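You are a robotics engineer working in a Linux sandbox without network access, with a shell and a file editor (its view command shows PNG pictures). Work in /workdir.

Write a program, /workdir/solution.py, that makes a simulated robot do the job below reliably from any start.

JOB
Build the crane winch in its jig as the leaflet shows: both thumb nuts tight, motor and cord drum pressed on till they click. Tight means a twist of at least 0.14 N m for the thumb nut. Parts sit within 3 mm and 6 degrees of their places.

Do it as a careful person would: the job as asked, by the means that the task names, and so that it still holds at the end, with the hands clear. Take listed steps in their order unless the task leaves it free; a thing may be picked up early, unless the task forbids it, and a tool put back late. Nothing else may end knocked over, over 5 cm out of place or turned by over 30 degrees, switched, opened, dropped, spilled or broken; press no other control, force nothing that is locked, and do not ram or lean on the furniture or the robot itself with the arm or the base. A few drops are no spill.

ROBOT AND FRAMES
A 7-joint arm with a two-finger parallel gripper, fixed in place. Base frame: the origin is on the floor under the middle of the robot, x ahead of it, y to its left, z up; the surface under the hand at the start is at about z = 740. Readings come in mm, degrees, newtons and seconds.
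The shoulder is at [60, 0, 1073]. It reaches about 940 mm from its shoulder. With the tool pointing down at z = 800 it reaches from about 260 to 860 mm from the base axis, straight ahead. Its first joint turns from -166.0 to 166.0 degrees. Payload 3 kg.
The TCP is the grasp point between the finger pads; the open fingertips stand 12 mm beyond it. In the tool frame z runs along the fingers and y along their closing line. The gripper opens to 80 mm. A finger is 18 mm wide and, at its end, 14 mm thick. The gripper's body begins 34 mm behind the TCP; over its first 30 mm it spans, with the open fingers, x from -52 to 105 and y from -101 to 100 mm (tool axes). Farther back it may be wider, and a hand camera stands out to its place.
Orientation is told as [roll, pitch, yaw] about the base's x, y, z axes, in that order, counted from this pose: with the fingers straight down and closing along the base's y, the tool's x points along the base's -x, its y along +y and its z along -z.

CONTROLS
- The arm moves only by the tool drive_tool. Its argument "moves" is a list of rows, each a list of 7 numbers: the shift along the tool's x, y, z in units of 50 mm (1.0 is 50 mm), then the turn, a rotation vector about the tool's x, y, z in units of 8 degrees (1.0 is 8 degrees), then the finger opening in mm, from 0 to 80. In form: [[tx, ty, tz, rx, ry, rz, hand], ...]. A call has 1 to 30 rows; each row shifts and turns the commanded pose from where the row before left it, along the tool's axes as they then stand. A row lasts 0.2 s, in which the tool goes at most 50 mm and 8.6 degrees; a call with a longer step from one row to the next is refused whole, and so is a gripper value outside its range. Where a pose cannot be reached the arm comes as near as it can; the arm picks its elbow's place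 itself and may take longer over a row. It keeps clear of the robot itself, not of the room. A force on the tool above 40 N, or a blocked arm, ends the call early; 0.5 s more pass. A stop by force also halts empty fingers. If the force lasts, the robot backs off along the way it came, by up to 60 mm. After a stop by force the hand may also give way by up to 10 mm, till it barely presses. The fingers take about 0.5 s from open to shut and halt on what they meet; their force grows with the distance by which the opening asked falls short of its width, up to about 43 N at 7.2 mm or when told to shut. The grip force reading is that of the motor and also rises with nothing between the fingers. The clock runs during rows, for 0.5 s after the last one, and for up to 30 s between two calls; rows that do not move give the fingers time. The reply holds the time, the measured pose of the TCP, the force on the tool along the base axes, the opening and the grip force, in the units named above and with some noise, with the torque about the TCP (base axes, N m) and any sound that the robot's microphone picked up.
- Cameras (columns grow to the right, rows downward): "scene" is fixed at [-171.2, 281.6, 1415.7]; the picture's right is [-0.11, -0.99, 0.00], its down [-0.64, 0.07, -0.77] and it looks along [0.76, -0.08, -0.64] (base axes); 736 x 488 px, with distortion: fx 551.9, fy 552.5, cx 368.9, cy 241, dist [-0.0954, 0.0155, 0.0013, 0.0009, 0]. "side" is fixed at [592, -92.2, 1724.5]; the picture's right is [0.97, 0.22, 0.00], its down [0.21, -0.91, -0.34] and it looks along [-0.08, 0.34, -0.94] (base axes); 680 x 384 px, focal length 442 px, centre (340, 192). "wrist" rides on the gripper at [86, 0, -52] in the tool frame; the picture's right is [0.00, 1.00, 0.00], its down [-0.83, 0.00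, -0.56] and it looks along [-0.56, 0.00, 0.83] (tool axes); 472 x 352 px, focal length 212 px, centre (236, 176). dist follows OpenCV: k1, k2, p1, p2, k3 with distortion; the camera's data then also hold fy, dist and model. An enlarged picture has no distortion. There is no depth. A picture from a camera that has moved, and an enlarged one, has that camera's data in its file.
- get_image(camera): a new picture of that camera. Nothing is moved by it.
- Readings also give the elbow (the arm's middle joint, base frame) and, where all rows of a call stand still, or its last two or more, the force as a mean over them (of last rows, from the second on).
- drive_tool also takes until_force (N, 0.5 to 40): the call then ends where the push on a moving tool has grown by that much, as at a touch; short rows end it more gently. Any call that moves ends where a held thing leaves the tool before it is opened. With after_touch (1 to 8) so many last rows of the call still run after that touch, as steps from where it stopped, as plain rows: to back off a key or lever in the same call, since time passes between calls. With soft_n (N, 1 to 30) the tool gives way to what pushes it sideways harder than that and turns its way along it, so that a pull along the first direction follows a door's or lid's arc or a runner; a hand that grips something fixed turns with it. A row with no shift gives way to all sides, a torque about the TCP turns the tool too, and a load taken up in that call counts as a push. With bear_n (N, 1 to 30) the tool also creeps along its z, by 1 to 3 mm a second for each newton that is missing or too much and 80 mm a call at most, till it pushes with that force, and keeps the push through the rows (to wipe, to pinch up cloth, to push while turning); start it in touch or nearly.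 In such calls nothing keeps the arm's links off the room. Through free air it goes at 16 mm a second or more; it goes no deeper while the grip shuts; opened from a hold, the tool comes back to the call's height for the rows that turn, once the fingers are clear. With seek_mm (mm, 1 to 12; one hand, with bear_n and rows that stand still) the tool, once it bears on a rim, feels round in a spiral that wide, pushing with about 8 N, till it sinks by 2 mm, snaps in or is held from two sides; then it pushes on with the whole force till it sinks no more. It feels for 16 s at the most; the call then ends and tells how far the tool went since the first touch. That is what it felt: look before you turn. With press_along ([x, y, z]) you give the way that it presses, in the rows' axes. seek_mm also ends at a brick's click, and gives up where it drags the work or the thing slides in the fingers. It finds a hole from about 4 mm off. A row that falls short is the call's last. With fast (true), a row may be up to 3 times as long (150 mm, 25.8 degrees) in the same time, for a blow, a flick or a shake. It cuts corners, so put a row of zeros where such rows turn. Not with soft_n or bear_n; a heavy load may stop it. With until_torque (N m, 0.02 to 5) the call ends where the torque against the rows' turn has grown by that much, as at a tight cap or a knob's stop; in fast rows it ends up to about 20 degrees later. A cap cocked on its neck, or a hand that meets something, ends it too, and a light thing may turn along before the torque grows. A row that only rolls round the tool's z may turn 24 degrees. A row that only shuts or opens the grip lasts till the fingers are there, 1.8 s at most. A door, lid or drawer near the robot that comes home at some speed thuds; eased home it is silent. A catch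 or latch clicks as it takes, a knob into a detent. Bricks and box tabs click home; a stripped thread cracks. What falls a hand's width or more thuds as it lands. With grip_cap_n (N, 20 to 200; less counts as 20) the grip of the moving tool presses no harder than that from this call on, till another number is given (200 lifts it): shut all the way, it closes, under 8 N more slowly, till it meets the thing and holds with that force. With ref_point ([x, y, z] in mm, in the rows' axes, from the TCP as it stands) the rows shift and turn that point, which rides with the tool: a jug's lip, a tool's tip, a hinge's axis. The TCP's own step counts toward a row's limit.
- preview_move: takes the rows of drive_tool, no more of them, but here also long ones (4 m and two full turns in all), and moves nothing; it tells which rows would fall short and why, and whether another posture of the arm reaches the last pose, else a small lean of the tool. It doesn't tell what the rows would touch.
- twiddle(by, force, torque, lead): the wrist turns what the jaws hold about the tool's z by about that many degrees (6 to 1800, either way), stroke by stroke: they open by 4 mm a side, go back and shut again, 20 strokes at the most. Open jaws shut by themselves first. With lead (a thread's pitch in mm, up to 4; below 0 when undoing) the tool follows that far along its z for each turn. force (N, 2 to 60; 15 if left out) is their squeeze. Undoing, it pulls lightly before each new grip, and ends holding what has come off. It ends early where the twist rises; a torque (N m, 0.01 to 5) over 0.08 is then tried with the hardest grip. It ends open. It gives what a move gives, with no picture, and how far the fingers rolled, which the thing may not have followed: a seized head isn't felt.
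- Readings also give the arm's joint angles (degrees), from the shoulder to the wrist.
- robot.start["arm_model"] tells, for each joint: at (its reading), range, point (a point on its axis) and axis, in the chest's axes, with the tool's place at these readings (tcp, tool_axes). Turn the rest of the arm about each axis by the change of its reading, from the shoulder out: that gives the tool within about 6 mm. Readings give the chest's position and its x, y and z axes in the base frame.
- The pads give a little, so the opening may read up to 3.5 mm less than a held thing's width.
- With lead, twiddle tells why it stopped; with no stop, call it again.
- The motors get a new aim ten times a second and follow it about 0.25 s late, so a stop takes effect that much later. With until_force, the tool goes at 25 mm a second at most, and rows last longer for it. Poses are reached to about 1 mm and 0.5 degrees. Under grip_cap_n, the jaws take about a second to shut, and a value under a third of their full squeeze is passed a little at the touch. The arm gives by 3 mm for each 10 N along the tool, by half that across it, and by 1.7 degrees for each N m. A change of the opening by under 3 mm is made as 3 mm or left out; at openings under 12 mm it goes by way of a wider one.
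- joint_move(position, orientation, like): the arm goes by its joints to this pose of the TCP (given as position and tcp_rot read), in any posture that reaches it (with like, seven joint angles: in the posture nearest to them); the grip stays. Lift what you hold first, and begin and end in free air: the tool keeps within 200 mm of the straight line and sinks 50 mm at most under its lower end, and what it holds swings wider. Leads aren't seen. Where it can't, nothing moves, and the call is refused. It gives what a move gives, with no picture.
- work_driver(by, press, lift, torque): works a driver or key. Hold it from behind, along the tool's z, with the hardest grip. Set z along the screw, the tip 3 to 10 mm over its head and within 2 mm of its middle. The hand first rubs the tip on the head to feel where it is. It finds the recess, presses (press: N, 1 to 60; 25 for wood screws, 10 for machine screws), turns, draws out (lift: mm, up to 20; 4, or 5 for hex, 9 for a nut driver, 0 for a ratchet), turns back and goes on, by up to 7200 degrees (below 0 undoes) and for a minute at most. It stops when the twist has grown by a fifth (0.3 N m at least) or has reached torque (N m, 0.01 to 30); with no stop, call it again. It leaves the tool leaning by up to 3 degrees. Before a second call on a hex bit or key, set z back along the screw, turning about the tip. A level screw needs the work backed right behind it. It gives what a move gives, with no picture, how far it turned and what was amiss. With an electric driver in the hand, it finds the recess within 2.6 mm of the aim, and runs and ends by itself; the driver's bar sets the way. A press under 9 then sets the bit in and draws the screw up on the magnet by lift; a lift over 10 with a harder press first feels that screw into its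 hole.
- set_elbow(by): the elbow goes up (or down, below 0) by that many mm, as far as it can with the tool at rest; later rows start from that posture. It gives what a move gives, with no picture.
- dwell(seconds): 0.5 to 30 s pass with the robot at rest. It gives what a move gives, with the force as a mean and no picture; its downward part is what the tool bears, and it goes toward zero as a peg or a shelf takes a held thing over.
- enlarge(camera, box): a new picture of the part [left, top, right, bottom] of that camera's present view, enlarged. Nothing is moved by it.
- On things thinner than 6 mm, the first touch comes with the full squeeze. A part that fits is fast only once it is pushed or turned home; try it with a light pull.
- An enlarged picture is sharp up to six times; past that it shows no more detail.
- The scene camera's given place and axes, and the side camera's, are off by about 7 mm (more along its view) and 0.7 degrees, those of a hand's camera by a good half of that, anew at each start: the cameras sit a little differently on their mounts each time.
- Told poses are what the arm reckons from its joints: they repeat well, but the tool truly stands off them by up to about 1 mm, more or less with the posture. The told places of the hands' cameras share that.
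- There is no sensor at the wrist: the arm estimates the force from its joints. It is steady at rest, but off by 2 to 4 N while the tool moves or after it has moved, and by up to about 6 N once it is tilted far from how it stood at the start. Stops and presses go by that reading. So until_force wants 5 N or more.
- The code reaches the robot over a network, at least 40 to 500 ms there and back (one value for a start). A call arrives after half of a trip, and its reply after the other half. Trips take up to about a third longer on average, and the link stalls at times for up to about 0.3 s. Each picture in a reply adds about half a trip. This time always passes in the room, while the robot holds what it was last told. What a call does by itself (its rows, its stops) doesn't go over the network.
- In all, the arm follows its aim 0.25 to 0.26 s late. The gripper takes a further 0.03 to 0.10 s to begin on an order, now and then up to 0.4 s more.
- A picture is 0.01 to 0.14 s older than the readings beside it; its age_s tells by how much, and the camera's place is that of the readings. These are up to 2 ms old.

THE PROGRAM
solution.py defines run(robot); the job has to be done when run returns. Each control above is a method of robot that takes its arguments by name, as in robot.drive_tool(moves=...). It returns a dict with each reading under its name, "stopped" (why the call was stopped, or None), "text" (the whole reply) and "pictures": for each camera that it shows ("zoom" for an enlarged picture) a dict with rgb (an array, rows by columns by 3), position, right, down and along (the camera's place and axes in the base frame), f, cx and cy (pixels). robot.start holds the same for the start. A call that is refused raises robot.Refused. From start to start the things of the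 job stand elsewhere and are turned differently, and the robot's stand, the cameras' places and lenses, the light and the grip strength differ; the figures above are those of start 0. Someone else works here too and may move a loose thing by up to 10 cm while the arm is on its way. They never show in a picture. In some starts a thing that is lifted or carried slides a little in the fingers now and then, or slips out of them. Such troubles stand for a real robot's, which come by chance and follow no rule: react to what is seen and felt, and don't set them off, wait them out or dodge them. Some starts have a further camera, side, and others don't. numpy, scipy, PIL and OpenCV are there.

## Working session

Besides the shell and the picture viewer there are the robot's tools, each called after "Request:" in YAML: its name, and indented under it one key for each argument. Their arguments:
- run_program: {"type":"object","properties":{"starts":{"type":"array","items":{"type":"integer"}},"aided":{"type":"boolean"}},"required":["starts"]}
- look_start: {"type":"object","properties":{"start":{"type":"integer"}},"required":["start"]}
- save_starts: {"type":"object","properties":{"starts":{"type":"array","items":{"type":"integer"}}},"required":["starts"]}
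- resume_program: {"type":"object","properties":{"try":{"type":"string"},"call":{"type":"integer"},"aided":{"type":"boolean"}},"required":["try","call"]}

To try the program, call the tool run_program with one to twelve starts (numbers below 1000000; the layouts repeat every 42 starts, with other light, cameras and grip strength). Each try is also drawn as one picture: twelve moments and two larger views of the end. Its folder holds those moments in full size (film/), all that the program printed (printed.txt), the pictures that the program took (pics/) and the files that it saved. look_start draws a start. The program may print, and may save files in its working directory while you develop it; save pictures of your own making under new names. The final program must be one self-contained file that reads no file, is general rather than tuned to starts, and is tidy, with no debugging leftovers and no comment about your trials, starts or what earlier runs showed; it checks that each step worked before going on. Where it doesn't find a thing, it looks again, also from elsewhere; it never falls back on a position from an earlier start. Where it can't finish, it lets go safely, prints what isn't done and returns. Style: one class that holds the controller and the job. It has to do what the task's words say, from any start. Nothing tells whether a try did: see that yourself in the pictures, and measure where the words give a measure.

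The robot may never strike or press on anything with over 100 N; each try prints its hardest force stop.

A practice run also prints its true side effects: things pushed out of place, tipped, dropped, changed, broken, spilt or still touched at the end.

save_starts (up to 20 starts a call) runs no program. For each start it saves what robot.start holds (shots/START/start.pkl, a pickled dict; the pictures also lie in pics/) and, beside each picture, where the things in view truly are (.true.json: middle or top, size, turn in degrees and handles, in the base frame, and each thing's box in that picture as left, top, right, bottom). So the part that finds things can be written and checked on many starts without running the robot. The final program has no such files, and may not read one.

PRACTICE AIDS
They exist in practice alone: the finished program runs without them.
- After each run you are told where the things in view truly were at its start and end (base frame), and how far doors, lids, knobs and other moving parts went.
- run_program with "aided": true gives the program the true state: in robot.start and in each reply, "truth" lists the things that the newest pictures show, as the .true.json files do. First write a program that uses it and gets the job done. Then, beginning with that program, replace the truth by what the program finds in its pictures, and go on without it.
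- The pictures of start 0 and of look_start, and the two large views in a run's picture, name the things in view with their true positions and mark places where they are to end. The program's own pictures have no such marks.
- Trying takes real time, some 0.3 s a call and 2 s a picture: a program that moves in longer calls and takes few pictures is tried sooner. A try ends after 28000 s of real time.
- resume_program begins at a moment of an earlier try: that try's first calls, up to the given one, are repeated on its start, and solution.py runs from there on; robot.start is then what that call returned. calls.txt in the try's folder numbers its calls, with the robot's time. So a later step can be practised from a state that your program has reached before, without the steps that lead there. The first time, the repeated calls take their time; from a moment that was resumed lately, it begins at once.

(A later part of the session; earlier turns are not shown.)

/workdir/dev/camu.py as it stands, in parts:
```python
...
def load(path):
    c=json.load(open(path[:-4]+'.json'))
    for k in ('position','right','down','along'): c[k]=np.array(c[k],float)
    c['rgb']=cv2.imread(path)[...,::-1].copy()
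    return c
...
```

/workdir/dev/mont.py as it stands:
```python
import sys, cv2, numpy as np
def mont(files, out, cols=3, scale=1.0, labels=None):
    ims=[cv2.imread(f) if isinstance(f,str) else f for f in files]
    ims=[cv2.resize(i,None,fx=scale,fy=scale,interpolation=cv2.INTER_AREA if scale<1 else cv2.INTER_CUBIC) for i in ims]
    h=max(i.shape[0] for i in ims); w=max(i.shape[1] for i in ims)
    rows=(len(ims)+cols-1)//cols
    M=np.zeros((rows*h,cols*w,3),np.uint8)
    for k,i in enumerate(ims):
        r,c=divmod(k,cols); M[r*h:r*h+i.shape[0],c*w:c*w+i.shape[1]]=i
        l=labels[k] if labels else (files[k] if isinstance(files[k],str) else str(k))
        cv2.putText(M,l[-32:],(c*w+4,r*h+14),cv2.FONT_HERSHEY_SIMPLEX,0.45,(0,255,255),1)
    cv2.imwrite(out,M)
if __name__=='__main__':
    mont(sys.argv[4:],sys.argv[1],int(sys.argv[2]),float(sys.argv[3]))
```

View /workdir/dev/m1.png

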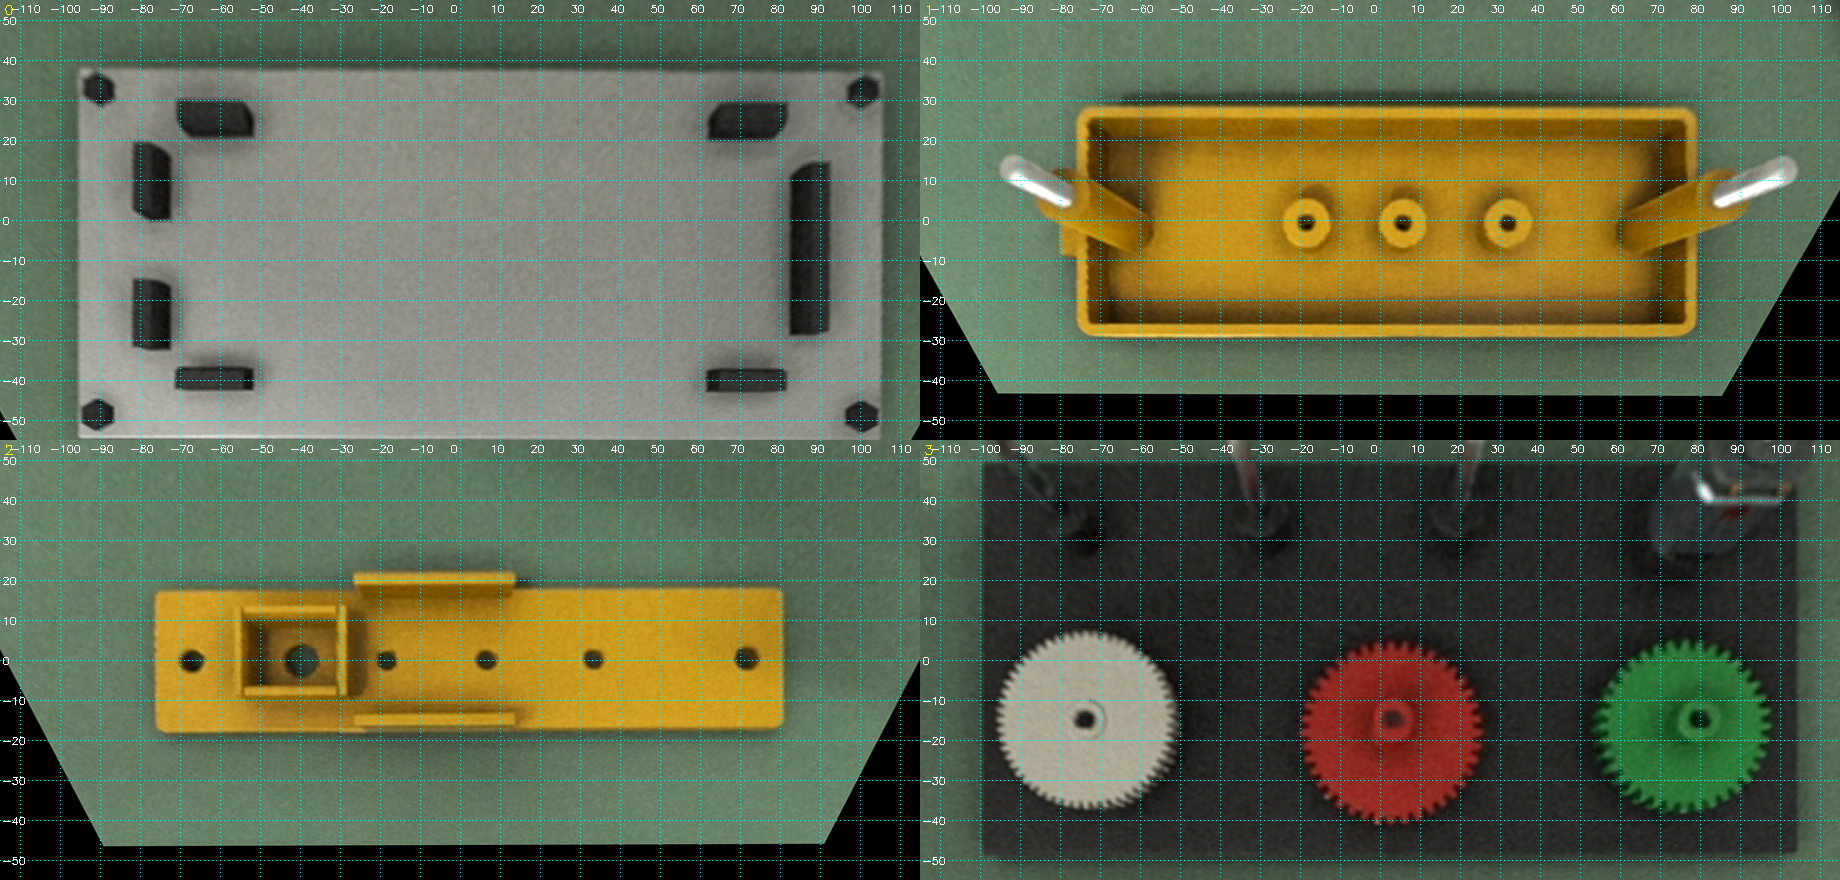

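```bash
cd /workdir; cat > dev/geo.py <<'EOF'
from collections import namedtuple

import cv2
import numpy as np
from scipy.spatial.transform import Rotation

# ------------------------------------------------------------------ frames (4 x 4, mm, degrees)

def frame(x=0.0, y=0.0, z=0.0, yaw=0.0):
    return twist([x, y, z, 0.0, 0.0, yaw])


def twist(v):
    """The frame made of a shift v[:3] and a rotation vector v[3:]."""
    T = np.eye(4)
    T[:3, :3] = Rotation.from_rotvec(np.radians(v[3:6])).as_matrix()
    T[:3, 3] = v[:3]
    return T


def untwist(T):
    return np.r_[T[:3, 3], np.degrees(Rotation.from_matrix(T[:3, :3]).as_rotvec())]


def apply(T, points):
    return np.asarray(points, float) @ T[:3, :3].T + T[:3, 3]


inv = np.linalg.inv

# ------------------------------------------------------------------ shapes

Box = namedtuple("Box", "x0 x1 y0 y1 z0 z1 edges", defaults=["tbv"])
Rod = namedtuple("Rod", "x y r z0 z1 edges", defaults=["tbv"])


def ring(x, y, r, z):
    return Rod(x, y, r, z, z, "t")


def outline(shape, eye, step):
    """Points and directions along the top (t), bottom (b) and upright (v) edges of a shape."""
    points, along = [], []

    def line(a, b):
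        a, b = np.array(a, float), np.array(b, float)
        length = np.linalg.norm(b - a)
        trim = min(0.2, 3.0 / length)
        s = np.linspace(trim, 1 - trim, int(min(length / step, 40)) + 2)
        points.append(a + s[:, None] * (b - a))
        along.append(np.tile((b - a) / length, (len(s), 1)))

    for s in shape:
        levels = [z for z, key in ((s.z1, "t"), (s.z0, "b")) if key in s.edges]
        if isinstance(s, Box):
            corners = [(s.x0, s.y0), (s.x1, s.y0), (s.x1, s.y1), (s.x0, s.y1)]
            for a, b in zip(corners, corners[1:] + corners[:1]):
                for z in levels:
                    line((*a, z), (*b, z))
                if "v" in s.edges:
                    line((*a, s.z0), (*a, s.z1))
            continue
        a = np.linspace(0, 2 * np.pi, int(np.clip(2 * np.pi * s.r / step, 12, 120)), endpoint=False)
        for z in levels:
            points.append(np.c_[s.x + s.r * np.cos(a), s.y + s.r * np.sin(a), np.full(len(a), z)])
            along.append(np.c_[-np.sin(a), np.cos(a), np.zeros(len(a))])
        distance = np.hypot(eye[0] - s.x, eye[1] - s.y)
        if "v" in s.edges and distance > 2 * s.r:
            for side in (-1, 1):
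                b = np.arctan2(eye[1] - s.y, eye[0] - s.x) + side * np.arccos(s.r / distance)
                foot = (s.x + s.r * np.cos(b), s.y + s.r * np.sin(b))
                line((*foot, s.z0), (*foot, s.z1))
    return np.vstack(points), np.vstack(along)


def hidden(shape, eye, points, grow):
    """Tells which points the shape, grown by so many mm, hides from the eye."""
    ray = eye - points
    ray[np.abs(ray) < 1e-9] = 1e-9
    out = np.zeros(len(points), bool)
    for s in shape:
        if s.z1 - s.z0 + 2 * grow <= 0 or s.z1 == s.z0:
            continue
        slabs = [(2, s.z0, s.z1)]
        near, far = np.zeros(len(points)), np.ones(len(points))
        if isinstance(s, Box):
            slabs += [(0, s.x0, s.x1), (1, s.y0, s.y1)]
        else:
            o = points[:, :2] - (s.x, s.y)
            a, b = (ray[:, :2] ** 2).sum(1), (o * ray[:, :2]).sum(1)
            root = np.sqrt(np.maximum(b * b - a * ((o ** 2).sum(1) - (s.r + grow) ** 2), 0))
            near, far = np.maximum(near, (-b - root) / a), np.minimum(far, (-b + root) / a)
        for k, low, high in slabs:
            t0, t1 = (low - grow - points[:, k]) / ray[:, k], (high + grow - points[:, k]) / ray[:, k]
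            near, far = np.maximum(near, np.minimum(t0, t1)), np.minimum(far, np.maximum(t0, t1))
        out |= near < far
    return out
EOF
cat > dev/fitd.py <<'EOF'
# dev-only: general fit with free shape parameters
import sys; sys.path.insert(0,'/workdir/dev')
from geo import *
import pickle,glob
from mont import mont
from scipy.ndimage import map_coordinates
MOUNT=np.eye(4); a=np.radians(34.1); MOUNT[:3,:3]=np.array([[0,1,0],[-np.cos(a),0,-np.sin(a)],[-np.sin(a),0,np.cos(a)]]).T; MOUNT[:3,3]=[86.3,0,-51.3]
def LV(run,n):
    f=glob.glob(f'/workdir/runs/{run}*/v{n:03d}_*.pkl')[0]
    p,r=pickle.load(open(f,'rb'))
    T=np.eye(4); T[:3,:3]=Rotation.from_matrix(np.c_[p['right'],p['down'],p['along']]).as_matrix(); T[:3,3]=p['position']
    return dict(T=T,f=p['f'],c=np.array([p['cx'],p['cy']])-PP,rgb=p['rgb'],img=cv2.GaussianBlur(p['rgb'].astype('f4'),(0,0),0.8),w=r['width'],r=r)
PP=0.5
def fingers(w):
    out=[]
    for s in (-1,1):
        for x,y0,y1,z0,z1 in ((9,-2.5,15,-10,12),(11,3,28,-45,-8)):
            y=sorted((s*(w/2+y0),s*(w/2+y1))); out.append(Box(-x,x,*y,z0,z1))
    return out
def proj(v,C,P):
    X=apply(inv(C),P); return v['c']+v['f']*X[:,:2]/X[:,2:]
def samples(v,d,shape,T,px=5):
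    C=v['T']@twist(d); eye=apply(inv(T),C[:3,3])
    step=px*apply(inv(C),T[:3,3])[2]/v['f']
    return C,eye,step
def search(v,uv,n,rad):
    s=np.arange(-np.ceil(rad)-2,np.ceil(rad)+2.1,0.5); t=np.c_[-n[:,1],n[:,0]]
    prof=0
    for k in (-1.5,0,1.5):
        g=(uv+k*t)[:,None]+s[None,:,None]*n[:,None]
        prof=prof+cv2.remap(v['img'],g[...,0].astype('f4'),g[...,1].astype('f4'),cv2.INTER_CUBIC,borderMode=cv2.BORDER_REPLICATE)/3
    G=np.linalg.norm(prof[:,2:]-prof[:,:-2],axis=2); s=s[1:-1]
    pk=(G[:,1:-1]>=G[:,2:])&(G[:,1:-1]>G[:,:-2])
    sc=pk*np.sqrt(G[:,1:-1])*np.exp(-.5*(s[1:-1]/(0.7*rad))**2)
    k=sc.argmax(1)+1; i=np.arange(len(k)); a,b,c=G[i,k-1],G[i,k],G[i,k+1]
    off=s[k]+0.5*0.5*(a-c)/np.minimum(a-2*b+c,-1e-6)
    return off,np.where(sc.max(1)>0,b,0)
def fitall(groups,P,free,rads=(14,10,7,5,3,2,2,2),quiet=False,prior={}):
    """groups: list of (views, fn(P)->(shape,T)); P dict; cam delta = P['c0'..'c5']"""
    cam=lambda P:np.array([P[f'c{i}'] for i in range(6)])
    P0=dict(P)
    for rad in rads:
        Js,rs,ws,tag=[],[],[],[]
        for gi,(views,fn) in enumerate(groups):
            shape,T=fn(P)
            pert=[fn({**P,k:P[k]+1e-4}) for k in free]
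            for vi,v in enumerate(views):
                C,eye,step=samples(v,cam(P),shape,T)
                p,t=outline(shape,eye,step); W=apply(T,p)
                uv=proj(v,C,W); tt=proj(v,C,apply(T,p+0.05*t))-uv
                L=np.linalg.norm(tt,axis=1); n=np.c_[-tt[:,1],tt[:,0]]/L[:,None]
                H=C@inv(MOUNT@twist(cam(P)))
                ok=~hidden(shape,eye,p,-0.05)&(uv>4).all(1)&(uv<[468,348]).all(1)&(L>0.25*0.05*5/step)
                if not v.get('nofing'): ok&=~hidden(fingers(v['w']),apply(inv(H),C[:3,3]),apply(inv(H),W),0.7)
                if ok.sum()<3: continue
                off,g=search(v,uv[ok],n[ok],rad)
                J=np.zeros((ok.sum(),len(free)))
                for j,k in enumerate(free):
                    s2,T2=pert[j]; C2=v['T']@twist(cam({**P,k:P[k]+1e-4}))
                    p2=p if s2==shape else outline(s2,eye,step)[0]
                    J[:,j]=((proj(v,C2,apply(T2,p2[ok]))-uv[ok])*n[ok]).sum(1)/1e-4
                Js.append(J); rs.append(off); ws.append(g**2/(g**2+5**2)); tag.append((gi,vi))
                v.setdefault('dbg',{})[gi]=(uv[ok],uv[ok]+off[:,None]*n[ok],g)
        J=np.vstack(Js); r=np.concatenate(rs); w0=np.concatenate(ws); x=np.zeros(len(free))
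        lam=np.array([1/prior.get(k,3)**2 for k in free]); x0=np.array([P0[k]-P[k] for k in free])
        for it in range(8):
            e=r-J@x; w=w0/(1+(e/(0.3*rad))**2)**(1 if rad>3 else 2)
            A=(J*w[:,None]).T@J+np.diag(lam); x=np.linalg.solve(A,(J*w[:,None]).T@r+lam*x0)
        P={**P,**{k:P[k]+x[j] for j,k in enumerate(free)}}
    if not quiet:
        sd=np.sqrt(np.diag(np.linalg.inv(A)))
        print(' '.join(f'{k}={P[k]:.2f}({s:.2f})' for k,s in zip(free,sd)))
        print('median px',[round(float(np.median(np.abs(x))),2) for x in rs])
    return P
def draw(views,out='/workdir/dev/m1.png',cols=3,k=1.4):
    ims=[]
    for v in views:
        im=cv2.resize(v['rgb'][...,::-1],None,fx=k,fy=k,interpolation=cv2.INTER_CUBIC)
        for uv,q,g in v.get('dbg',{}).values():
            for a,b in zip(uv,q):
                cv2.circle(im,tuple(np.round(((a+.5)*k-.5)*16).astype(int)),14,(255,0,255) if np.linalg.norm(a-b)>1 else (255,255,0),-1,cv2.LINE_AA,4)
        ims.append(im[::-1,::-1].copy())
    mont(ims,out,cols)
EOF
cat > dev/f1.py <<'EOF'
from fitd import *
# nominal mount from readings
Ms=[]
for n in range(1,34):
    v=LV('004',n); r=v['r']; H=np.eye(4); H[:3,:3]=Rotation.from_euler('xyz',r['tcp_rot'],degrees=True).as_matrix()@np.diag([-1,1,-1]); H[:3,3]=r['position']
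    Ms.append(untwist(inv(MOUNT)@inv(H)@v['T']))
print(np.round(np.median(Ms,0),2),np.round(np.std(Ms,0),2))
import json
Ms=[]
for s in range(20):
    r=pickle.load(open(f'/workdir/shots/{s}/start.pkl','rb')); p=r['pictures']['wrist']
    T=np.eye(4); T[:3,:3]=np.c_[p['right'],p['down'],p['along']]; T[:3,3]=p['position']
    H=np.eye(4); H[:3,:3]=Rotation.from_euler('xyz',r['tcp_rot'],degrees=True).as_matrix()@np.diag([-1,1,-1]); H[:3,3]=r['position']
    Ms.append(np.r_[(inv(H)@T)[:3,3],np.degrees(np.arcsin(-(inv(H)@T)[0,2])),p['f']])
print(np.round(np.mean(Ms,0),3),np.round(np.std(Ms,0),3))
def jig(P):
    s=[Box(-P['L'],P['L'],-P['W'],P['W'],-P['H'],0,'t')]
    h=P['h']
    for sy in (-1,1):
        y=sorted((sy*P['yi'],sy*P['yo']))
        for sx in (-1,1):
            s.append(Box(*sorted((sx*P['xa'],sx*P['xb'])),*y,0,h))
        s.append(Box(-P['xo'],-P['xi'],*sorted((sy*P['ya'],sy*P['yb'])),0,h))
    s.append(Box(P['xi'],P['xo'],-P['yc'],P['yc'],0,h))
    return s,frame(P['jx'],P['jy'],P['jz'],P['ja'])
P=dict(L=100,W=46,H=12,h=5,yi=28.5,yo=33.5,xa=56,xb=74,xi=76.5,xo=81.5,ya=8,yb=24,yc=20,jx=331,jy=517,jz=752,ja=0,**{f'c{i}':0. for i in range(6)})
views=[LV('004',n) for n in (9,10,11,12)]
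P=fitall([(views,jig)],P,['jx','jy','ja','c0','c1','c2'],rads=(20,20,14,10,7,5))
P=fitall([(views,jig)],P,['jx','jy','ja','c0','c1','c2','c3','c4','c5','L','W','h','yi','yo','xa','xb','xi','xo','ya','yb','yc'],rads=(7,5,5,3,3,2,2))
pickle.dump(P,open('P1.pkl','wb'))
draw(views,cols=2,k=1.8)
EOF
cd dev; time python3 f1.py
```

```text
[ 0.12 -0.24  0.58 -0.1  -0.01 -0.  ] [0.21 0.46 0.34 0.09 0.09 0.1 ]
[ 8.6375e+01 -1.8000e-02 -5.1010e+01  3.4221e+01  2.1170e+02] [0.252 0.265 0.211 0.045 0.   ]
jx=329.97(0.04) jy=517.01(0.03) ja=-0.13(0.02) c0=2.11(0.03) c1=-0.07(0.03) c2=1.68(0.04)
median px [0.81, 0.94, 0.59, 0.7]
jx=330.04(0.04) jy=517.08(0.04) ja=0.10(0.05) c0=2.00(0.18) c1=0.62(0.10) c2=1.04(0.11) c3=0.20(0.03) c4=-0.01(0.06) c5=-0.28(0.04) L=100.06(0.08) W=46.07(0.05) h=7.32(0.08) yi=28.88(0.06) yo=33.99(0.06) xa=56.34(0.08) xb=72.01(0.09) xi=77.20(0.07) xo=82.09(0.07) ya=8.14(0.10) yb=24.01(0.10) yc=19.95(0.10)
median px [0.14, 0.47, 0.26, 0.29]
real	0m1.666s
user	0m1.489s
sys	0m0.181s
```

View /workdir/dev/m1.png

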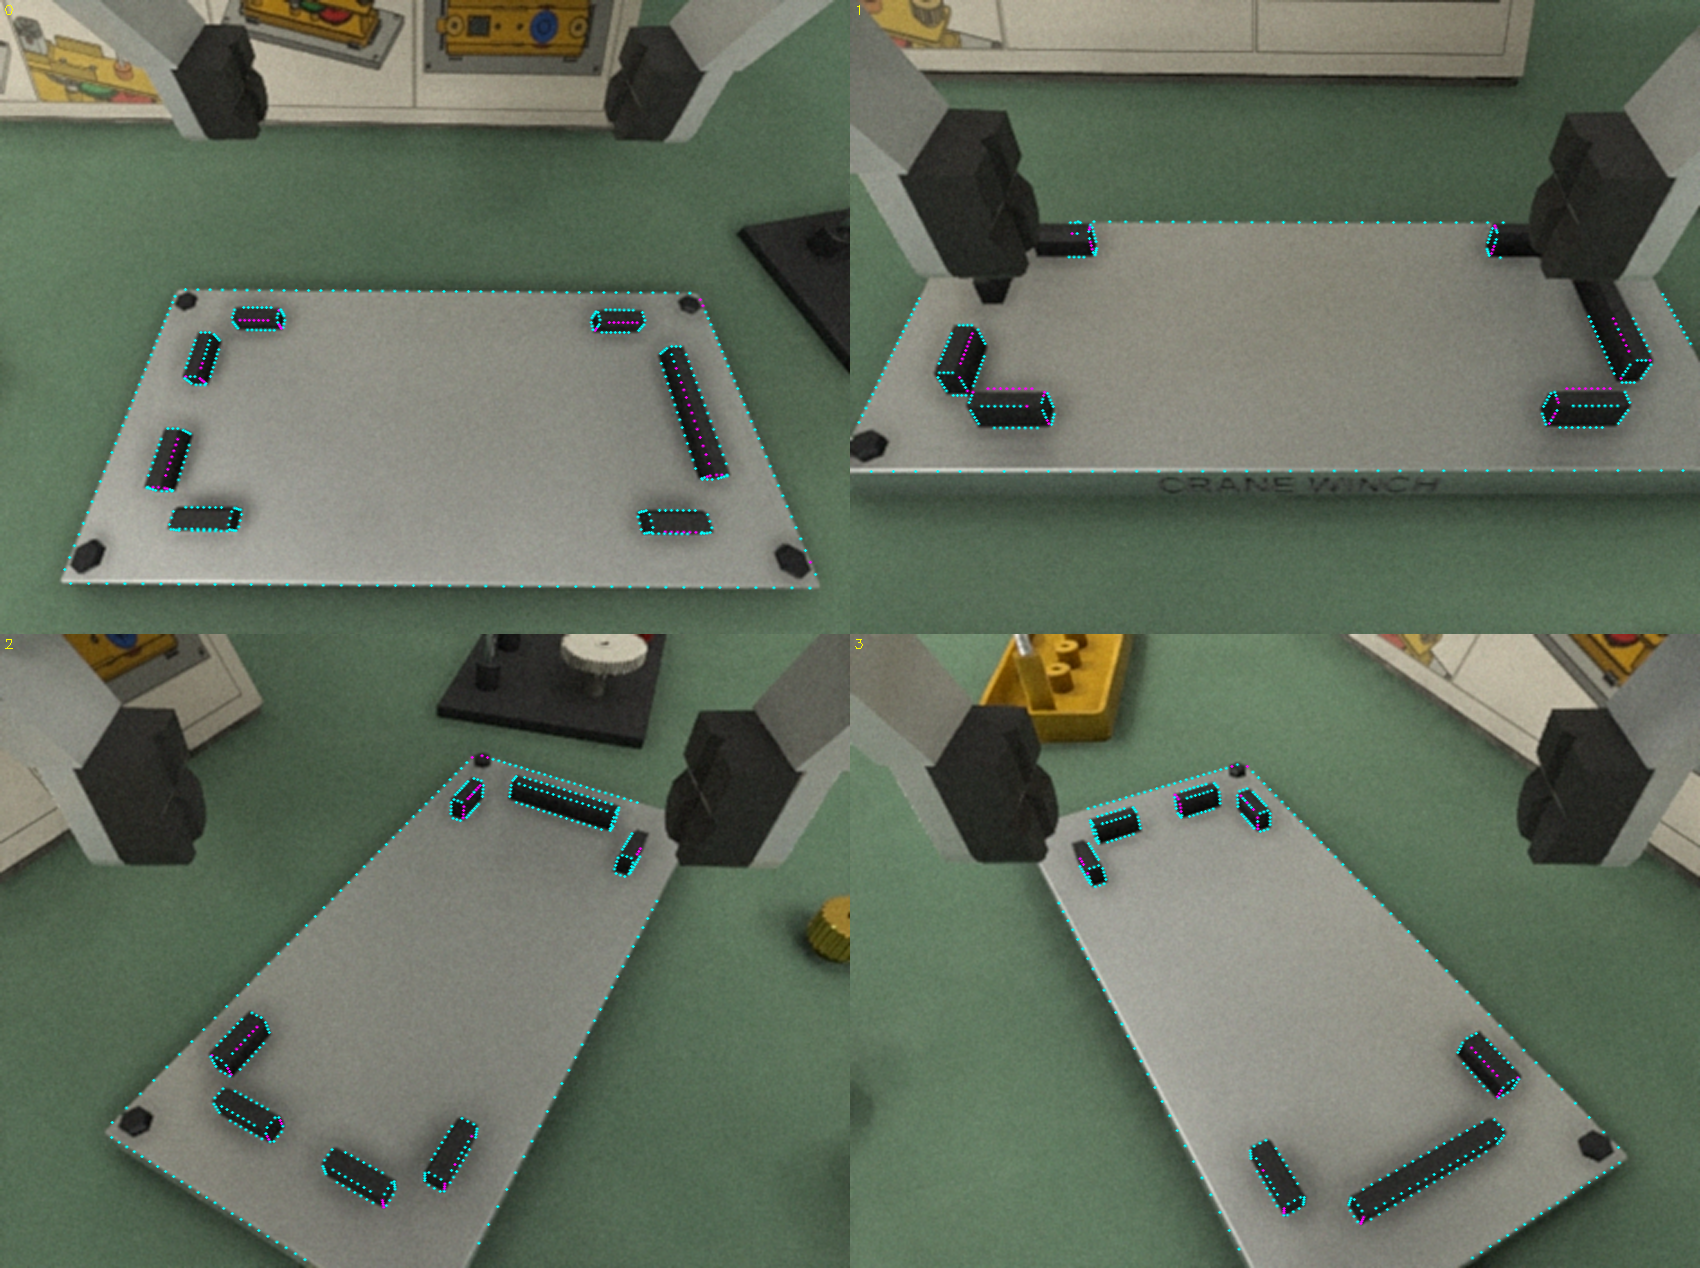

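```bash
cd /workdir/dev; cat > f2.py <<'EOF'
from fitd import *
P=pickle.load(open('P1.pkl','rb'))
def case(P):
    L,W,h,t,f=P['cL'],P['cW'],P['ch'],P['ct'],P['cf']
    s=[Box(-L,L,-W,W,0,f,'b'),Box(-L,L,-W,-W+t,0,h,'t'),Box(-L,L,W-t,W,0,h,'t'),Box(-L,-L+t,-W,W,0,h,'t'),Box(L-t,L,-W,W,0,h,'t'),
       Box(-P['tabx'],-L,-P['taby'],P['taby'],0,P['tabz'],'tv'),Box(-L+t,L-t,-W+t,W-t,0,f,'t')]
    for k in ('b0','b1','b2'):
        s+=[Rod(P[k],0,P['br'],f,P['bh']),ring(P[k],0,P['hr'],P['bh'])]
    for sx in (-1,1):
        s+=[Rod(sx*P['px'],0,P['pr'],f,P['ph']),Rod(sx*P['px'],0,P['sr'],P['ph'],P['sh'],'tv')]
    return s,frame(P['cx'],P['cy'],P['cz'],P['ca'])
P.update(cL=76,cW=28,ch=14,ct=2.5,cf=3,tabx=86,taby=7,tabz=5,b0=-20,b1=4,b2=30,br=6,bh=12,hr=2.2,px=67,pr=5.5,ph=34,sr=2.5,sh=46,cx=89.5,cy=534.7,cz=740,ca=-27)
cv=[LV('004',n) for n in (6,7,8)]
P=fitall([(cv,case)],P,['cx','cy','ca'],rads=(10,7,5))
P=fitall([(cv,case)],P,'cx cy ca cz cL cW ch ct cf tabx taby tabz b0 b1 b2 br bh hr px pr ph sr sh'.split(),rads=(7,5,5,3,3,2,2))
def bridge(P):
    L,W,h=P['bL'],P['bW'],P['bt']
    s=[Box(-L,L,-W,W,0,h,'tb')]
    for sy in (-1,1):
        s.append(Box(P['ra'],P['rb'],*sorted((sy*W,sy*P['ri'])),h,P['rh'],'tv'))
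        s.append(Box(P['m']-P['ma'],P['m']+P['ma'],*sorted((sy*P['mb'],sy*(P['mb']+P['mt']))),h,P['mh'],'tb'))
        s.append(Box(*sorted((P['m']+sy*P['ma'],P['m']+sy*(P['ma']+P['mt']))),-P['mb']-P['mt'],P['mb']+P['mt'],h,P['mh']))
        s.append(ring(sy*P['bpx'],0,P['bpr'],h))
    for k in ('h0','h1','h2'): s.append(ring(P[k],0,P['bhr'],h))
    s.append(ring(P['m'],0,P['mr'],h))
    return s,frame(P['bx'],P['by'],P['bz'],P['ba'])
P.update(bL=76,bW=17,bt=3,ra=-27,rb=11,ri=14.5,rh=11,m=-40.5,ma=10.3,mb=7.8,mt=2,mh=13,bpx=67,bpr=3,h0=-20,h1=4,h2=30,bhr=2.4,mr=4,bx=91,by=356,bz=740,ba=17)
bv=[LV('004',n) for n in (1,2,3,4)]
P=fitall([(bv,bridge)],P,['bx','by','ba'],rads=(10,7,5))
P=fitall([(bv,bridge)],P,'bx by ba bz bL bW bt ra rb ri rh m ma mb mt mh bpx bpr h0 h1 h2 bhr mr'.split(),rads=(7,5,5,3,3,2,2))
pickle.dump(P,open('P2.pkl','wb'))
draw(cv+bv[:3],cols=3,k=1.35)
EOF
python3 f2.py
```

```text
cx=89.34(0.02) cy=535.56(0.02) ca=-27.00(0.02)
median px [1.15, 1.72, 1.25]
cx=89.08(0.04) cy=535.08(0.03) ca=-26.81(0.02) cz=743.07(0.11) cL=76.22(0.05) cW=28.13(0.04) ch=12.47(0.11) ct=2.81(0.05) cf=2.76(0.13) tabx=86.20(0.11) taby=6.58(0.14) tabz=3.39(0.21) b0=-19.99(0.08) b1=4.03(0.08) b2=30.05(0.09) br=5.84(0.04) bh=11.32(0.13) hr=1.90(0.06) px=67.10(0.06) pr=5.68(0.04) ph=32.22(0.21) sr=2.57(0.06) sh=43.30(0.21)
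median px [0.23, 0.24, 0.3]
bx=91.12(0.02) by=356.42(0.02) ba=17.83(0.03)
median px [1.17, 1.14, 1.33, 1.46]
bx=91.15(0.06) by=356.66(0.03) ba=17.74(0.03) bz=741.93(0.16) bL=77.35(0.08) bW=17.38(0.03) bt=2.40(0.17) ra=-26.55(0.12) rb=10.55(0.10) ri=14.94(0.04) rh=11.65(0.17) m=-40.31(0.08) ma=11.31(0.05) mb=8.16(0.05) mt=1.70(0.05) mh=12.90(0.17) bpx=67.35(0.19) bpr=1.14(0.15) h0=-20.02(0.18) h1=3.93(0.16) h2=30.66(0.17) bhr=0.01(0.06) mr=3.21(0.14)
median px [0.42, 0.74, 0.5, 0.49]
```

View /workdir/dev/m1.png

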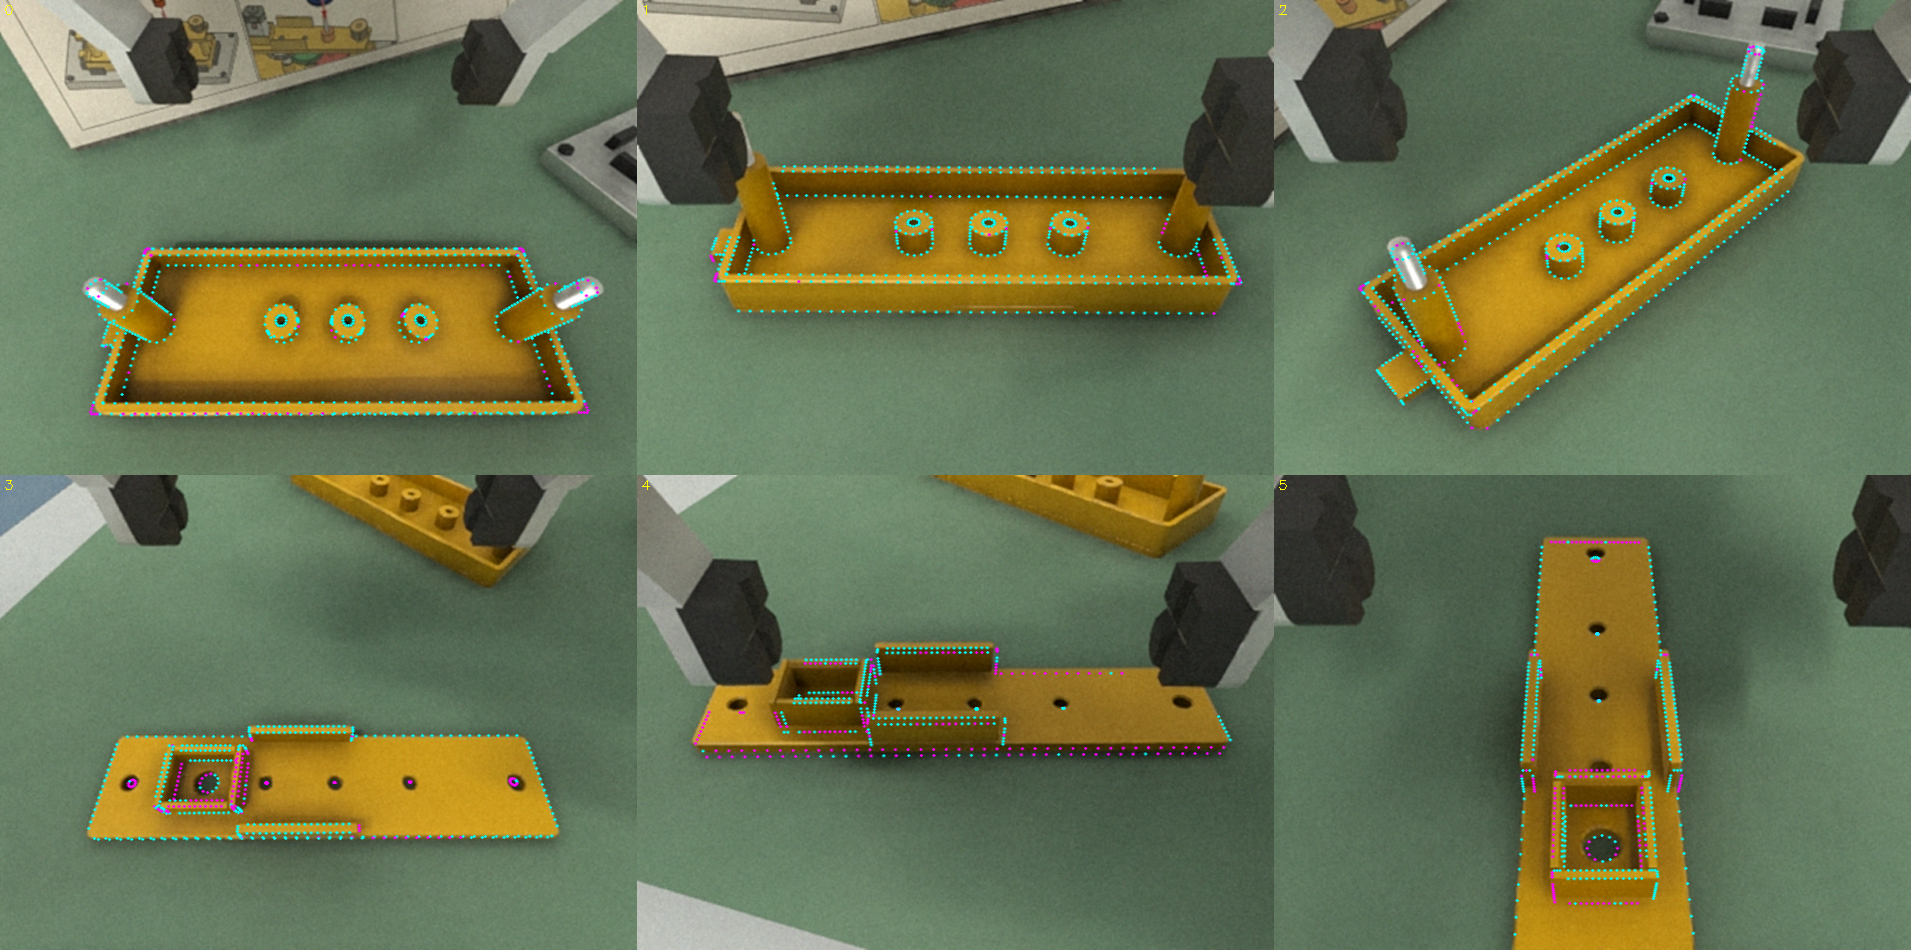

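```bash
cd /workdir
cat dev/geo.py > dev/base1.py; cat >> dev/base1.py <<'EOF'
import pickle,time
FLIP=np.array([-1.,1,-1])
_a=np.radians(34.22)
MOUNT=np.eye(4); MOUNT[:3,:3]=np.array([[0,1,0],[np.cos(_a),0,np.sin(_a)],[np.sin(_a),0,-np.cos(_a)]]).T; MOUNT[:3,3]=[-86.38,0,51.0]
def lean(pitch,roll=0): return twist([0,0,0,roll,pitch,0])
def wrap(a): return (a+180)%360-180
def yaw_of(T): return np.degrees(np.arctan2(T[1,0]-T[0,1],T[0,0]+T[1,1]))
def az(T): return np.degrees(np.arctan2(T[1,3],T[0,3]-60))
class B:
    def __init__(s,robot):
        s.r=robot; s.read(robot.start); s.aim=s.hand.copy(); s.grip=80; s.n=0
    def read(s,r):
        s.last=r; s.hand=np.eye(4); s.hand[:3,:3]=Rotation.from_euler('xyz',r['tcp_rot'],degrees=True).as_matrix(); s.hand[:3,3]=r['position']
    def go(s,T,step=45,rest=3,**kw):
        A=s.aim; y0=yaw_of(A); d=wrap(yaw_of(T)-y0)
        q=s.last['joint angles'][6]+wrap(az(T)-az(A))
        d=min((d-360,d,d+360),key=lambda t:abs(q-t+45))
        t0=untwist(frame(yaw=-y0)@A)[3:]; t1=untwist(frame(yaw=-y0-d)@T)[3:]
        n=int(max(1,np.ceil(np.linalg.norm(T[:3,3]-A[:3,3])/step),np.ceil(np.hypot(d,np.linalg.norm(t1-t0))/8)))
        rows=[]
        for i in range(1,n+1):
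            k=i/n; N=frame(*(A[:3,3]+k*(T[:3,3]-A[:3,3])),y0+k*d)@twist([0,0,0,*(t0+k*(t1-t0))])
            v=untwist(inv(s.aim)@N); s.aim=N
            rows.append([float(x) for x in (*(v[:3]*FLIP/50),*(v[3:]*FLIP/8),s.grip)])
        rows+=[[0,0,0,0,0,0,s.grip]]*rest
        for i in range(0,len(rows),30):
            s.read(s.r.drive_tool(moves=rows[i:i+30],**kw))
            if s.last['stopped']:
                s.aim=s.hand.copy(); break
        print('go',np.round(T[:3,3],1),'e',np.round(s.hand[:3,3]-T[:3,3],1),np.round(untwist(s.hand@inv(T))[3:],1),s.last['stopped'],s.last['force'],s.last['joint angles'])
    def shot(s,pt,k,name):
        X=apply(inv(s.hand@MOUNT),pt); u,v=np.array([236,176])+211.7*X[:2]/X[2]
        w,h=472/k,352/k
        l=min(max(u-w/2,0),472-w); t=min(max(v-h/2,0),352-h)
        pic=s.r.enlarge(camera='wrist',box=[float(l),float(t),float(l+w),float(t+h)])['pictures']['zoom']
        s.n+=1
        pickle.dump((pic,{k:v for k,v in s.last.items() if k not in('pictures',)}),open(f'v{s.n:03d}_{name}.pkl','wb'))
    def view(s,pt,yaw,elev,camz,zooms,name='',pitch=0):
        pt=np.array(pt,float); T=frame(yaw=yaw)@lean(pitch)
        f=np.array([np.cos(np.radians(yaw)),np.sin(np.radians(yaw)),0])
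        cam=pt-f*(camz-pt[2])/np.tan(np.radians(elev)); cam[2]=camz
        T[:3,3]=cam-(T@MOUNT)[:3,3]
        s.go(T)
        print('pics from',s.n+1,name)
        for z in zooms:
            q,k=(pt,z) if np.isscalar(z) else z
            s.shot(np.array(q,float),k,name)
EOF
cat dev/base1.py > solution.py; cat >> solution.py <<'EOF'
def run(robot):
    b=B(robot)
    b.go(frame(60,400,900,60))
    Bp=frame(91,356,743,17.5); e=lambda T,x,y=0,z=0:apply(T,[x,y,z])
    tiles=lambda T,k,xs:[(e(T,x),k) for x in xs]
    b.view(e(Bp,-10),107,80,850,tiles(Bp,2.3,(-45,0,50)),'bridge')
    b.view(e(Bp,-30),107,45,830,tiles(Bp,3,(-45,-5)),'bridge')
    b.view(e(Bp,-20),17,55,850,tiles(Bp,3.5,(-50,-10,50)),'bridge')
    b.view(e(Bp,-10),197,50,850,tiles(Bp,3.5,(-45,0,55)),'bridge')
    b.go(frame(100,450,880,150))
    Cp=frame(89,535,755,-27)
    b.view(e(Cp,0),153,50,870,tiles(Cp,2.5,(-60,5,60)),'case')
    b.view(e(Cp,0),63,40,865,[(e(Cp,-67,0,10),4),(e(Cp,5),4),(e(Cp,67,0,10),4)],'case')
    b.view(e(Cp,0),63,75,875,tiles(Cp,2,(-50,50)),'case')
    J=frame(330,517,750,0)
    for yaw,el,cz,pit in ((0,60,880,0),(90,70,890,0),(180,60,880,0),(90,40,840,-20),(90,85,910,20),(30,50,860,-15),(150,75,900,15)):
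        b.view(e(J,0),yaw,el,cz,tiles(J,2.2,(-70,70)),'jig',pit)
    for nm,p,k in (('drum',[303,378,752],4),('spacer',[261,286,744],6),('nut',[387,294,747],6)):
        b.view(p,60,75,850,[k*0.8],nm)
        b.view(p,150,35,825,[k*0.9],nm)
    b.go(frame(450,450,900,100))
    Tp=frame(573,575,750,12)
    items=[e(Tp,-65,-22,6),e(Tp,0,-22,6),e(Tp,65,-22,6),e(Tp,-75,30,25),e(Tp,-30,30,13),e(Tp,15,30,13),e(Tp,68,28,16)]
    b.view(e(Tp,10),102,45,880,[1.7]+[(i,4.5) for i in items],'tray')
    b.view(e(Tp,0),192,55,890,[1.5]+[(i,3.5) for i in items],'tray',-15)
    b.view(e(Tp,0),42,24,815,[2]+[(i,5) for i in items],'tray',-20)
    b.go(frame(350,450,850,90))
    for g in (80,40,0):
        b.grip=g; b.go(frame(350,450,850,90),rest=6)
        for y in ((-1,1) if g else (0,)):
            b.shot(apply(b.hand,[0,y*(g/2+8),5]),4,'finger')
    for z in (780,800):
      for p in (0,-10,-20):
        T=frame(634,616,z,42)@lean(p); v=untwist(inv(b.aim)@T)
        print(z,p,robot.preview_move(moves=[[float(x) for x in (*(v[:3]*FLIP/50),*(v[3:]*FLIP/8),0)]])['text'])
EOF
```

```text
(no output)
```

Request:
run_program:
  starts: [7]
  aided: true

```text
start 7: the program ran to its end; ended at 104 s after 104 calls; force stops 0; side effects: none; picture: runs/007_start7/film.png
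truly, at the start (base frame, mm): winch case middle [85.0, 537.0, 763.0], turned -27.0 degrees; long shaft middle [493.0, 589.0, 775.0], turned -168.0 degrees; short shaft middle [537.0, 598.0, 763.0], turned -168.0 degrees; short shaft middle [581.0, 608.0, 763.0], turned -168.0 degrees; red gear middle [577.0, 556.0, 756.0], turned -168.0 degrees; green gear middle [641.0, 569.0, 756.0], turned -168.0 degrees; white gear middle [514.0, 542.0, 756.0], turned -168.0 degrees; bridge plate middle [91.0, 356.0, 746.0], turned 17.0 degrees; spacer middle [261.0, 286.0, 744.0], turned 25.0 degrees; thumb nut middle [397.0, 415.0, 747.0], turned -114.0 degrees; thumb nut middle [387.0, 294.0, 747.0], turned -129.0 degrees; winch motor middle [634.0, 616.0, 766.0], turned 12.0 degrees; cord drum middle [303.0, 378.0, 752.0], turned -99.0 degrees; centre column middle [-200.0, 517.0, 801.0], turned 0.0 degrees; top knob middle [-215.0, 362.0, 755.0], turned 0.0 degrees; collar middle [-205.0, 432.0, 744.0], turned 180.0 degrees
truly, at the end (base frame, mm): winch case middle [85.0, 537.0, 763.0], turned -27.0 degrees; long shaft middle [493.0, 589.0, 775.0], turned -179.0 degrees; short shaft middle [536.0, 599.0, 763.0], turned -168.0 degrees; short shaft middle [580.0, 608.0, 763.0], turned -168.0 degrees; red gear middle [576.0, 556.0, 756.0], turned -168.0 degrees; green gear middle [640.0, 569.0, 756.0], turned -168.0 degrees; white gear middle [513.0, 542.0, 756.0], turned -168.0 degrees; bridge plate middle [91.0, 356.0, 746.0], turned 17.0 degrees; spacer middle [261.0, 286.0, 744.0], turned 25.0 degrees; thumb nut middle [397.0, 415.0, 747.0], turned -114.0 degrees; thumb nut middle [387.0, 294.0, 747.0], turned -129.0 degrees; winch motor middle [633.0, 616.0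, 766.0], turned 12.0 degrees; cord drum middle [303.0, 378.0, 752.0], turned -99.0 degrees; gear stand middle [572.0, 576.0, 749.0], turned 12.0 degrees; leaflet middle [219.0, 773.0, 873.0], turned -1.0 degrees
7.5, 127.6, -2.9, 14.5, 38.6]
pics from 30 jig
go [304.  532.  828.4] e [-0.1  0.8  0.2] [ 0.1  0.1 -0. ] None [0.7, -1.0, 1.1] [59.7, 29.3, 8.4, 116.3, -29.9, 40.6, -59.0]
pics from 32 jig
go [333.1 430.1 799. ] e [0.2 1.1 0.5] [-0.2  0.1  0.2] None [-0.2, -0.5, 0.5] [57.5, 23.3, 0.1, 134.3, -0.2, 22.5, -2.5]
pics from 34 drum
go [318.5 369.1 774. ] e [-0.1  0.9  0.1] [0.1 0.2 0.1] None [-0.6, -0.8, 1.0] [36.1, 23.0, 14.7, 144.0, -22.1, 14.8, -79.0]
pics from 35 drum
go [290.  336.2 799. ] e [0.6 0.9 0.3] [0.1 0.  0.4] None [-0.2, -1.3, 0.6] [54.0, 13.3, 1.4, 153.6, -0.9, 13.0, -4.2]
pics from 36 spacer
go [286.4 271.4 774. ] e [ 0.   0.9 -0.1] [ 0.3  0.1 -0. ] None [0.2, -0.5, 1.0] [33.7, 15.1, 9.5, 160.7, -27.5, 4.8, -79.7]
pics from 37 spacer
go [416.4 344.9 799. ] e [0.  1.2 0.8] [0.1 0.2 0.1] None [-0.2, -1.4, 0.2] [45.7, 21.9, -1.4, 137.1, 1.8, 21.1, -17.3]
pics from 38 nut
go [408.7 281.5 774. ] e [0.6 1.3 0.2] [ 0.3  0.1 -0.1] None [0.8, 0.4, 0.8] [20.4, 22.7, 14.3, 144.4, -21.7, 14.3, -95.2]
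pics from 39 nut
go [450. 450. 900.] e [ 0.2  1.8 -0.1] [ 0.1 -0.1  0.2] None [0.6, -0.9, 0.6] [37.0, 21.6, 12.5, 117.0, -6.8, 41.9, -46.5]
go [591.9 534.4 829. ] e [ 0.   1.7 -0.1] [0.1 0.1 0. ] None [-0.8, -0.8, 1.0] [38.3, 55.2, 10.1, 70.2, -9.9, 55.5, -52.2]
pics from 40 tray
go [574.4 575.3 863.1] e [-0.3 -2.8 -3.3] [ 0.4 -1.4 -6.7] None [0.9, 0.1, 0.1] [40.2, 78.8, 24.6, 22.1, -14.8, 90.8, -136.6]
pics from 48 tray
go [537.8 543.3 796.6] e [-2.8  1.9 -4.1] [ 0.5 -1.2 -6.7] None [0.4, -0.2, 1.4] [64.2, 48.3, -15.0, 99.2, 14.4, 13.8, 7.3]
pics from 56 tray
go [350. 450. 850.] e [-13.3  24.8  -8.7] [ 0.2 -1.3 -6.6] None [-0.3, -1.0, 0.2] [62.0, 21.6, -2.0, 127.9, -0.7, 29.7, -22.6]
go [350. 450. 850.] e [-13.3  24.8  -8.7] [ 0.2 -1.3 -6.6] None [-0.2, -1.0, 0.1] [62.0, 21.6, -2.0, 127.9, -0.7, 29.7, -22.6]
go [350. 450. 850.] e [-13.3  24.8  -8.7] [ 0.2 -1.3 -6.6] None [-0.2, -1.0, 0.1] [62.0, 21.6, -2.0, 127.9, -0.7, 29.7, -22.6]
go [350. 450. 850.] e [-13.3  24.8  -8.7] [ 0.2 -1.3 -6.6] None [-0.2, -1.0, 0.1] [62.0, 21.6, -2.0, 127.9, -0.7, 29.7, -22.6]
780 0 would fall short: row 1 (row 1: the arm is stretched; short by 36.0 mm and 5.0 degrees; no clear posture reaches the last pose from here)
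780 -10 every row is in reach
780 -20 every row is in reach
800 0 would fall short: row 1 (row 1: the arm is stretched; short by 33.0 mm and 5.0 degrees; no clear posture reaches the last pose from here)
800 -10 every row is in reach
800 -20 every row is in reach
```

```bash
cd /workdir; grep 'pics from' runs/007_start7/printed.txt | tr '\n' ';'; grep '^go' runs/007_start7/printed.txt | cut -c1-75 | head -22
```

```text
pics from 1 bridge;pics from 4 bridge;pics from 6 bridge;pics from 9 bridge;pics from 12 case;pics from 15 case;pics from 18 case;pics from 20 jig;pics from 22 jig;pics from 24 jig;pics from 26 jig;pics from 28 jig;pics from 30 jig;pics from 32 jig;pics from 34 drum;pics from 35 drum;pics from 36 spacer;pics from 37 spacer;pics from 38 nut;pics from 39 nut;pics from 40 tray;pics from 48 tray;pics from 56 tray;go [ 60. 400. 900.] e [ 0.2  0.4 -0.3] [-0.2  0.   0. ] None [1.7, -0.5, -0
go [ 61.7 417.6 799. ] e [ 0.3 -0.2  0.2] [ 0.   0.2 -0.1] None [0.2, 0.1, 
go [ 62.6 346.4 779. ] e [0.2 0.  0.1] [ 0.   0.3 -0.2] None [0.1, 0.0, -0.
go [ 82.9 353.3 799. ] e [ 0.  -0.3  0.6] [0.3 0.1 0.2] None [0.0, -0.8, 0.
go [ 84.7 354.  799. ] e [0.5 0.4 0.5] [-0.1 -0.1 -0. ] None [-0.2, -0.7, -
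go [100. 450. 880.] e [0.3 0.3 0.4] [-0.  -0.2  0.2] None [0.2, -0.7, 0.5] 
go [ 98.  530.4 819. ] e [0.2 0.1 0.1] [0.1 0.2 0.1] None [0.9, -1.4, 0.9] 
go [ 68.7 495.2 814. ] e [0.3 0.4 0.7] [-0.1  0.   0.1] None [1.0, -0.4, 0.
go [113.6 583.3 824. ] e [0.3 0.6 0.5] [-0.1  0.   0.1] None [-0.5, -1.1, -
go [341.3 517.  829. ] e [-0.7  0.8 -0.1] [0.  0.3 0. ] None [-0.5, -0.2, 1
go [330.  552.4 839. ] e [ 0.   0.7 -0.6] [-0.2  0.1  0.2] None [0.3, -2.2,
go [318.7 517.  829. ] e [-0.1  1.  -0.1] [0.  0.1 0. ] None [-0.4, -1.0, 1
go [330.  508.4 821.6] e [0.2 1.  0.2] [0.1 0.  0.4] None [-0.6, 0.3, 0.8] 
go [330.  566.7 832.5] e [0.  0.8 0.1] [-0.1 -0.1  0. ] None [1.8, -0.3, 0.
go [333.8 519.2 833.1] e [-0.2  1.2  0.5] [-0.   0.2  0.2] None [-0.2, -0.4
go [304.  532.  828.4] e [-0.1  0.8  0.2] [ 0.1  0.1 -0. ] None [0.7, -1.0,
go [333.1 430.1 799. ] e [0.2 1.1 0.5] [-0.2  0.1  0.2] None [-0.2, -0.5, 0
go [318.5 369.1 774. ] e [-0.1  0.9  0.1] [0.1 0.2 0.1] None [-0.6, -0.8, 1
go [290.  336.2 799. ] e [0.6 0.9 0.3] [0.1 0.  0.4] None [-0.2, -1.3, 0.6]
go [286.4 271.4 774. ] e [ 0.   0.9 -0.1] [ 0.3  0.1 -0. ] None [0.2, -0.5,
go [416.4 344.9 799. ] e [0.  1.2 0.8] [0.1 0.2 0.1] None [-0.2, -1.4, 0.2]
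go [408.7 281.5 774. ] e [0.6 1.3 0.2] [ 0.3  0.1 -0.1] None [0.8, 0.4, 0.8
```

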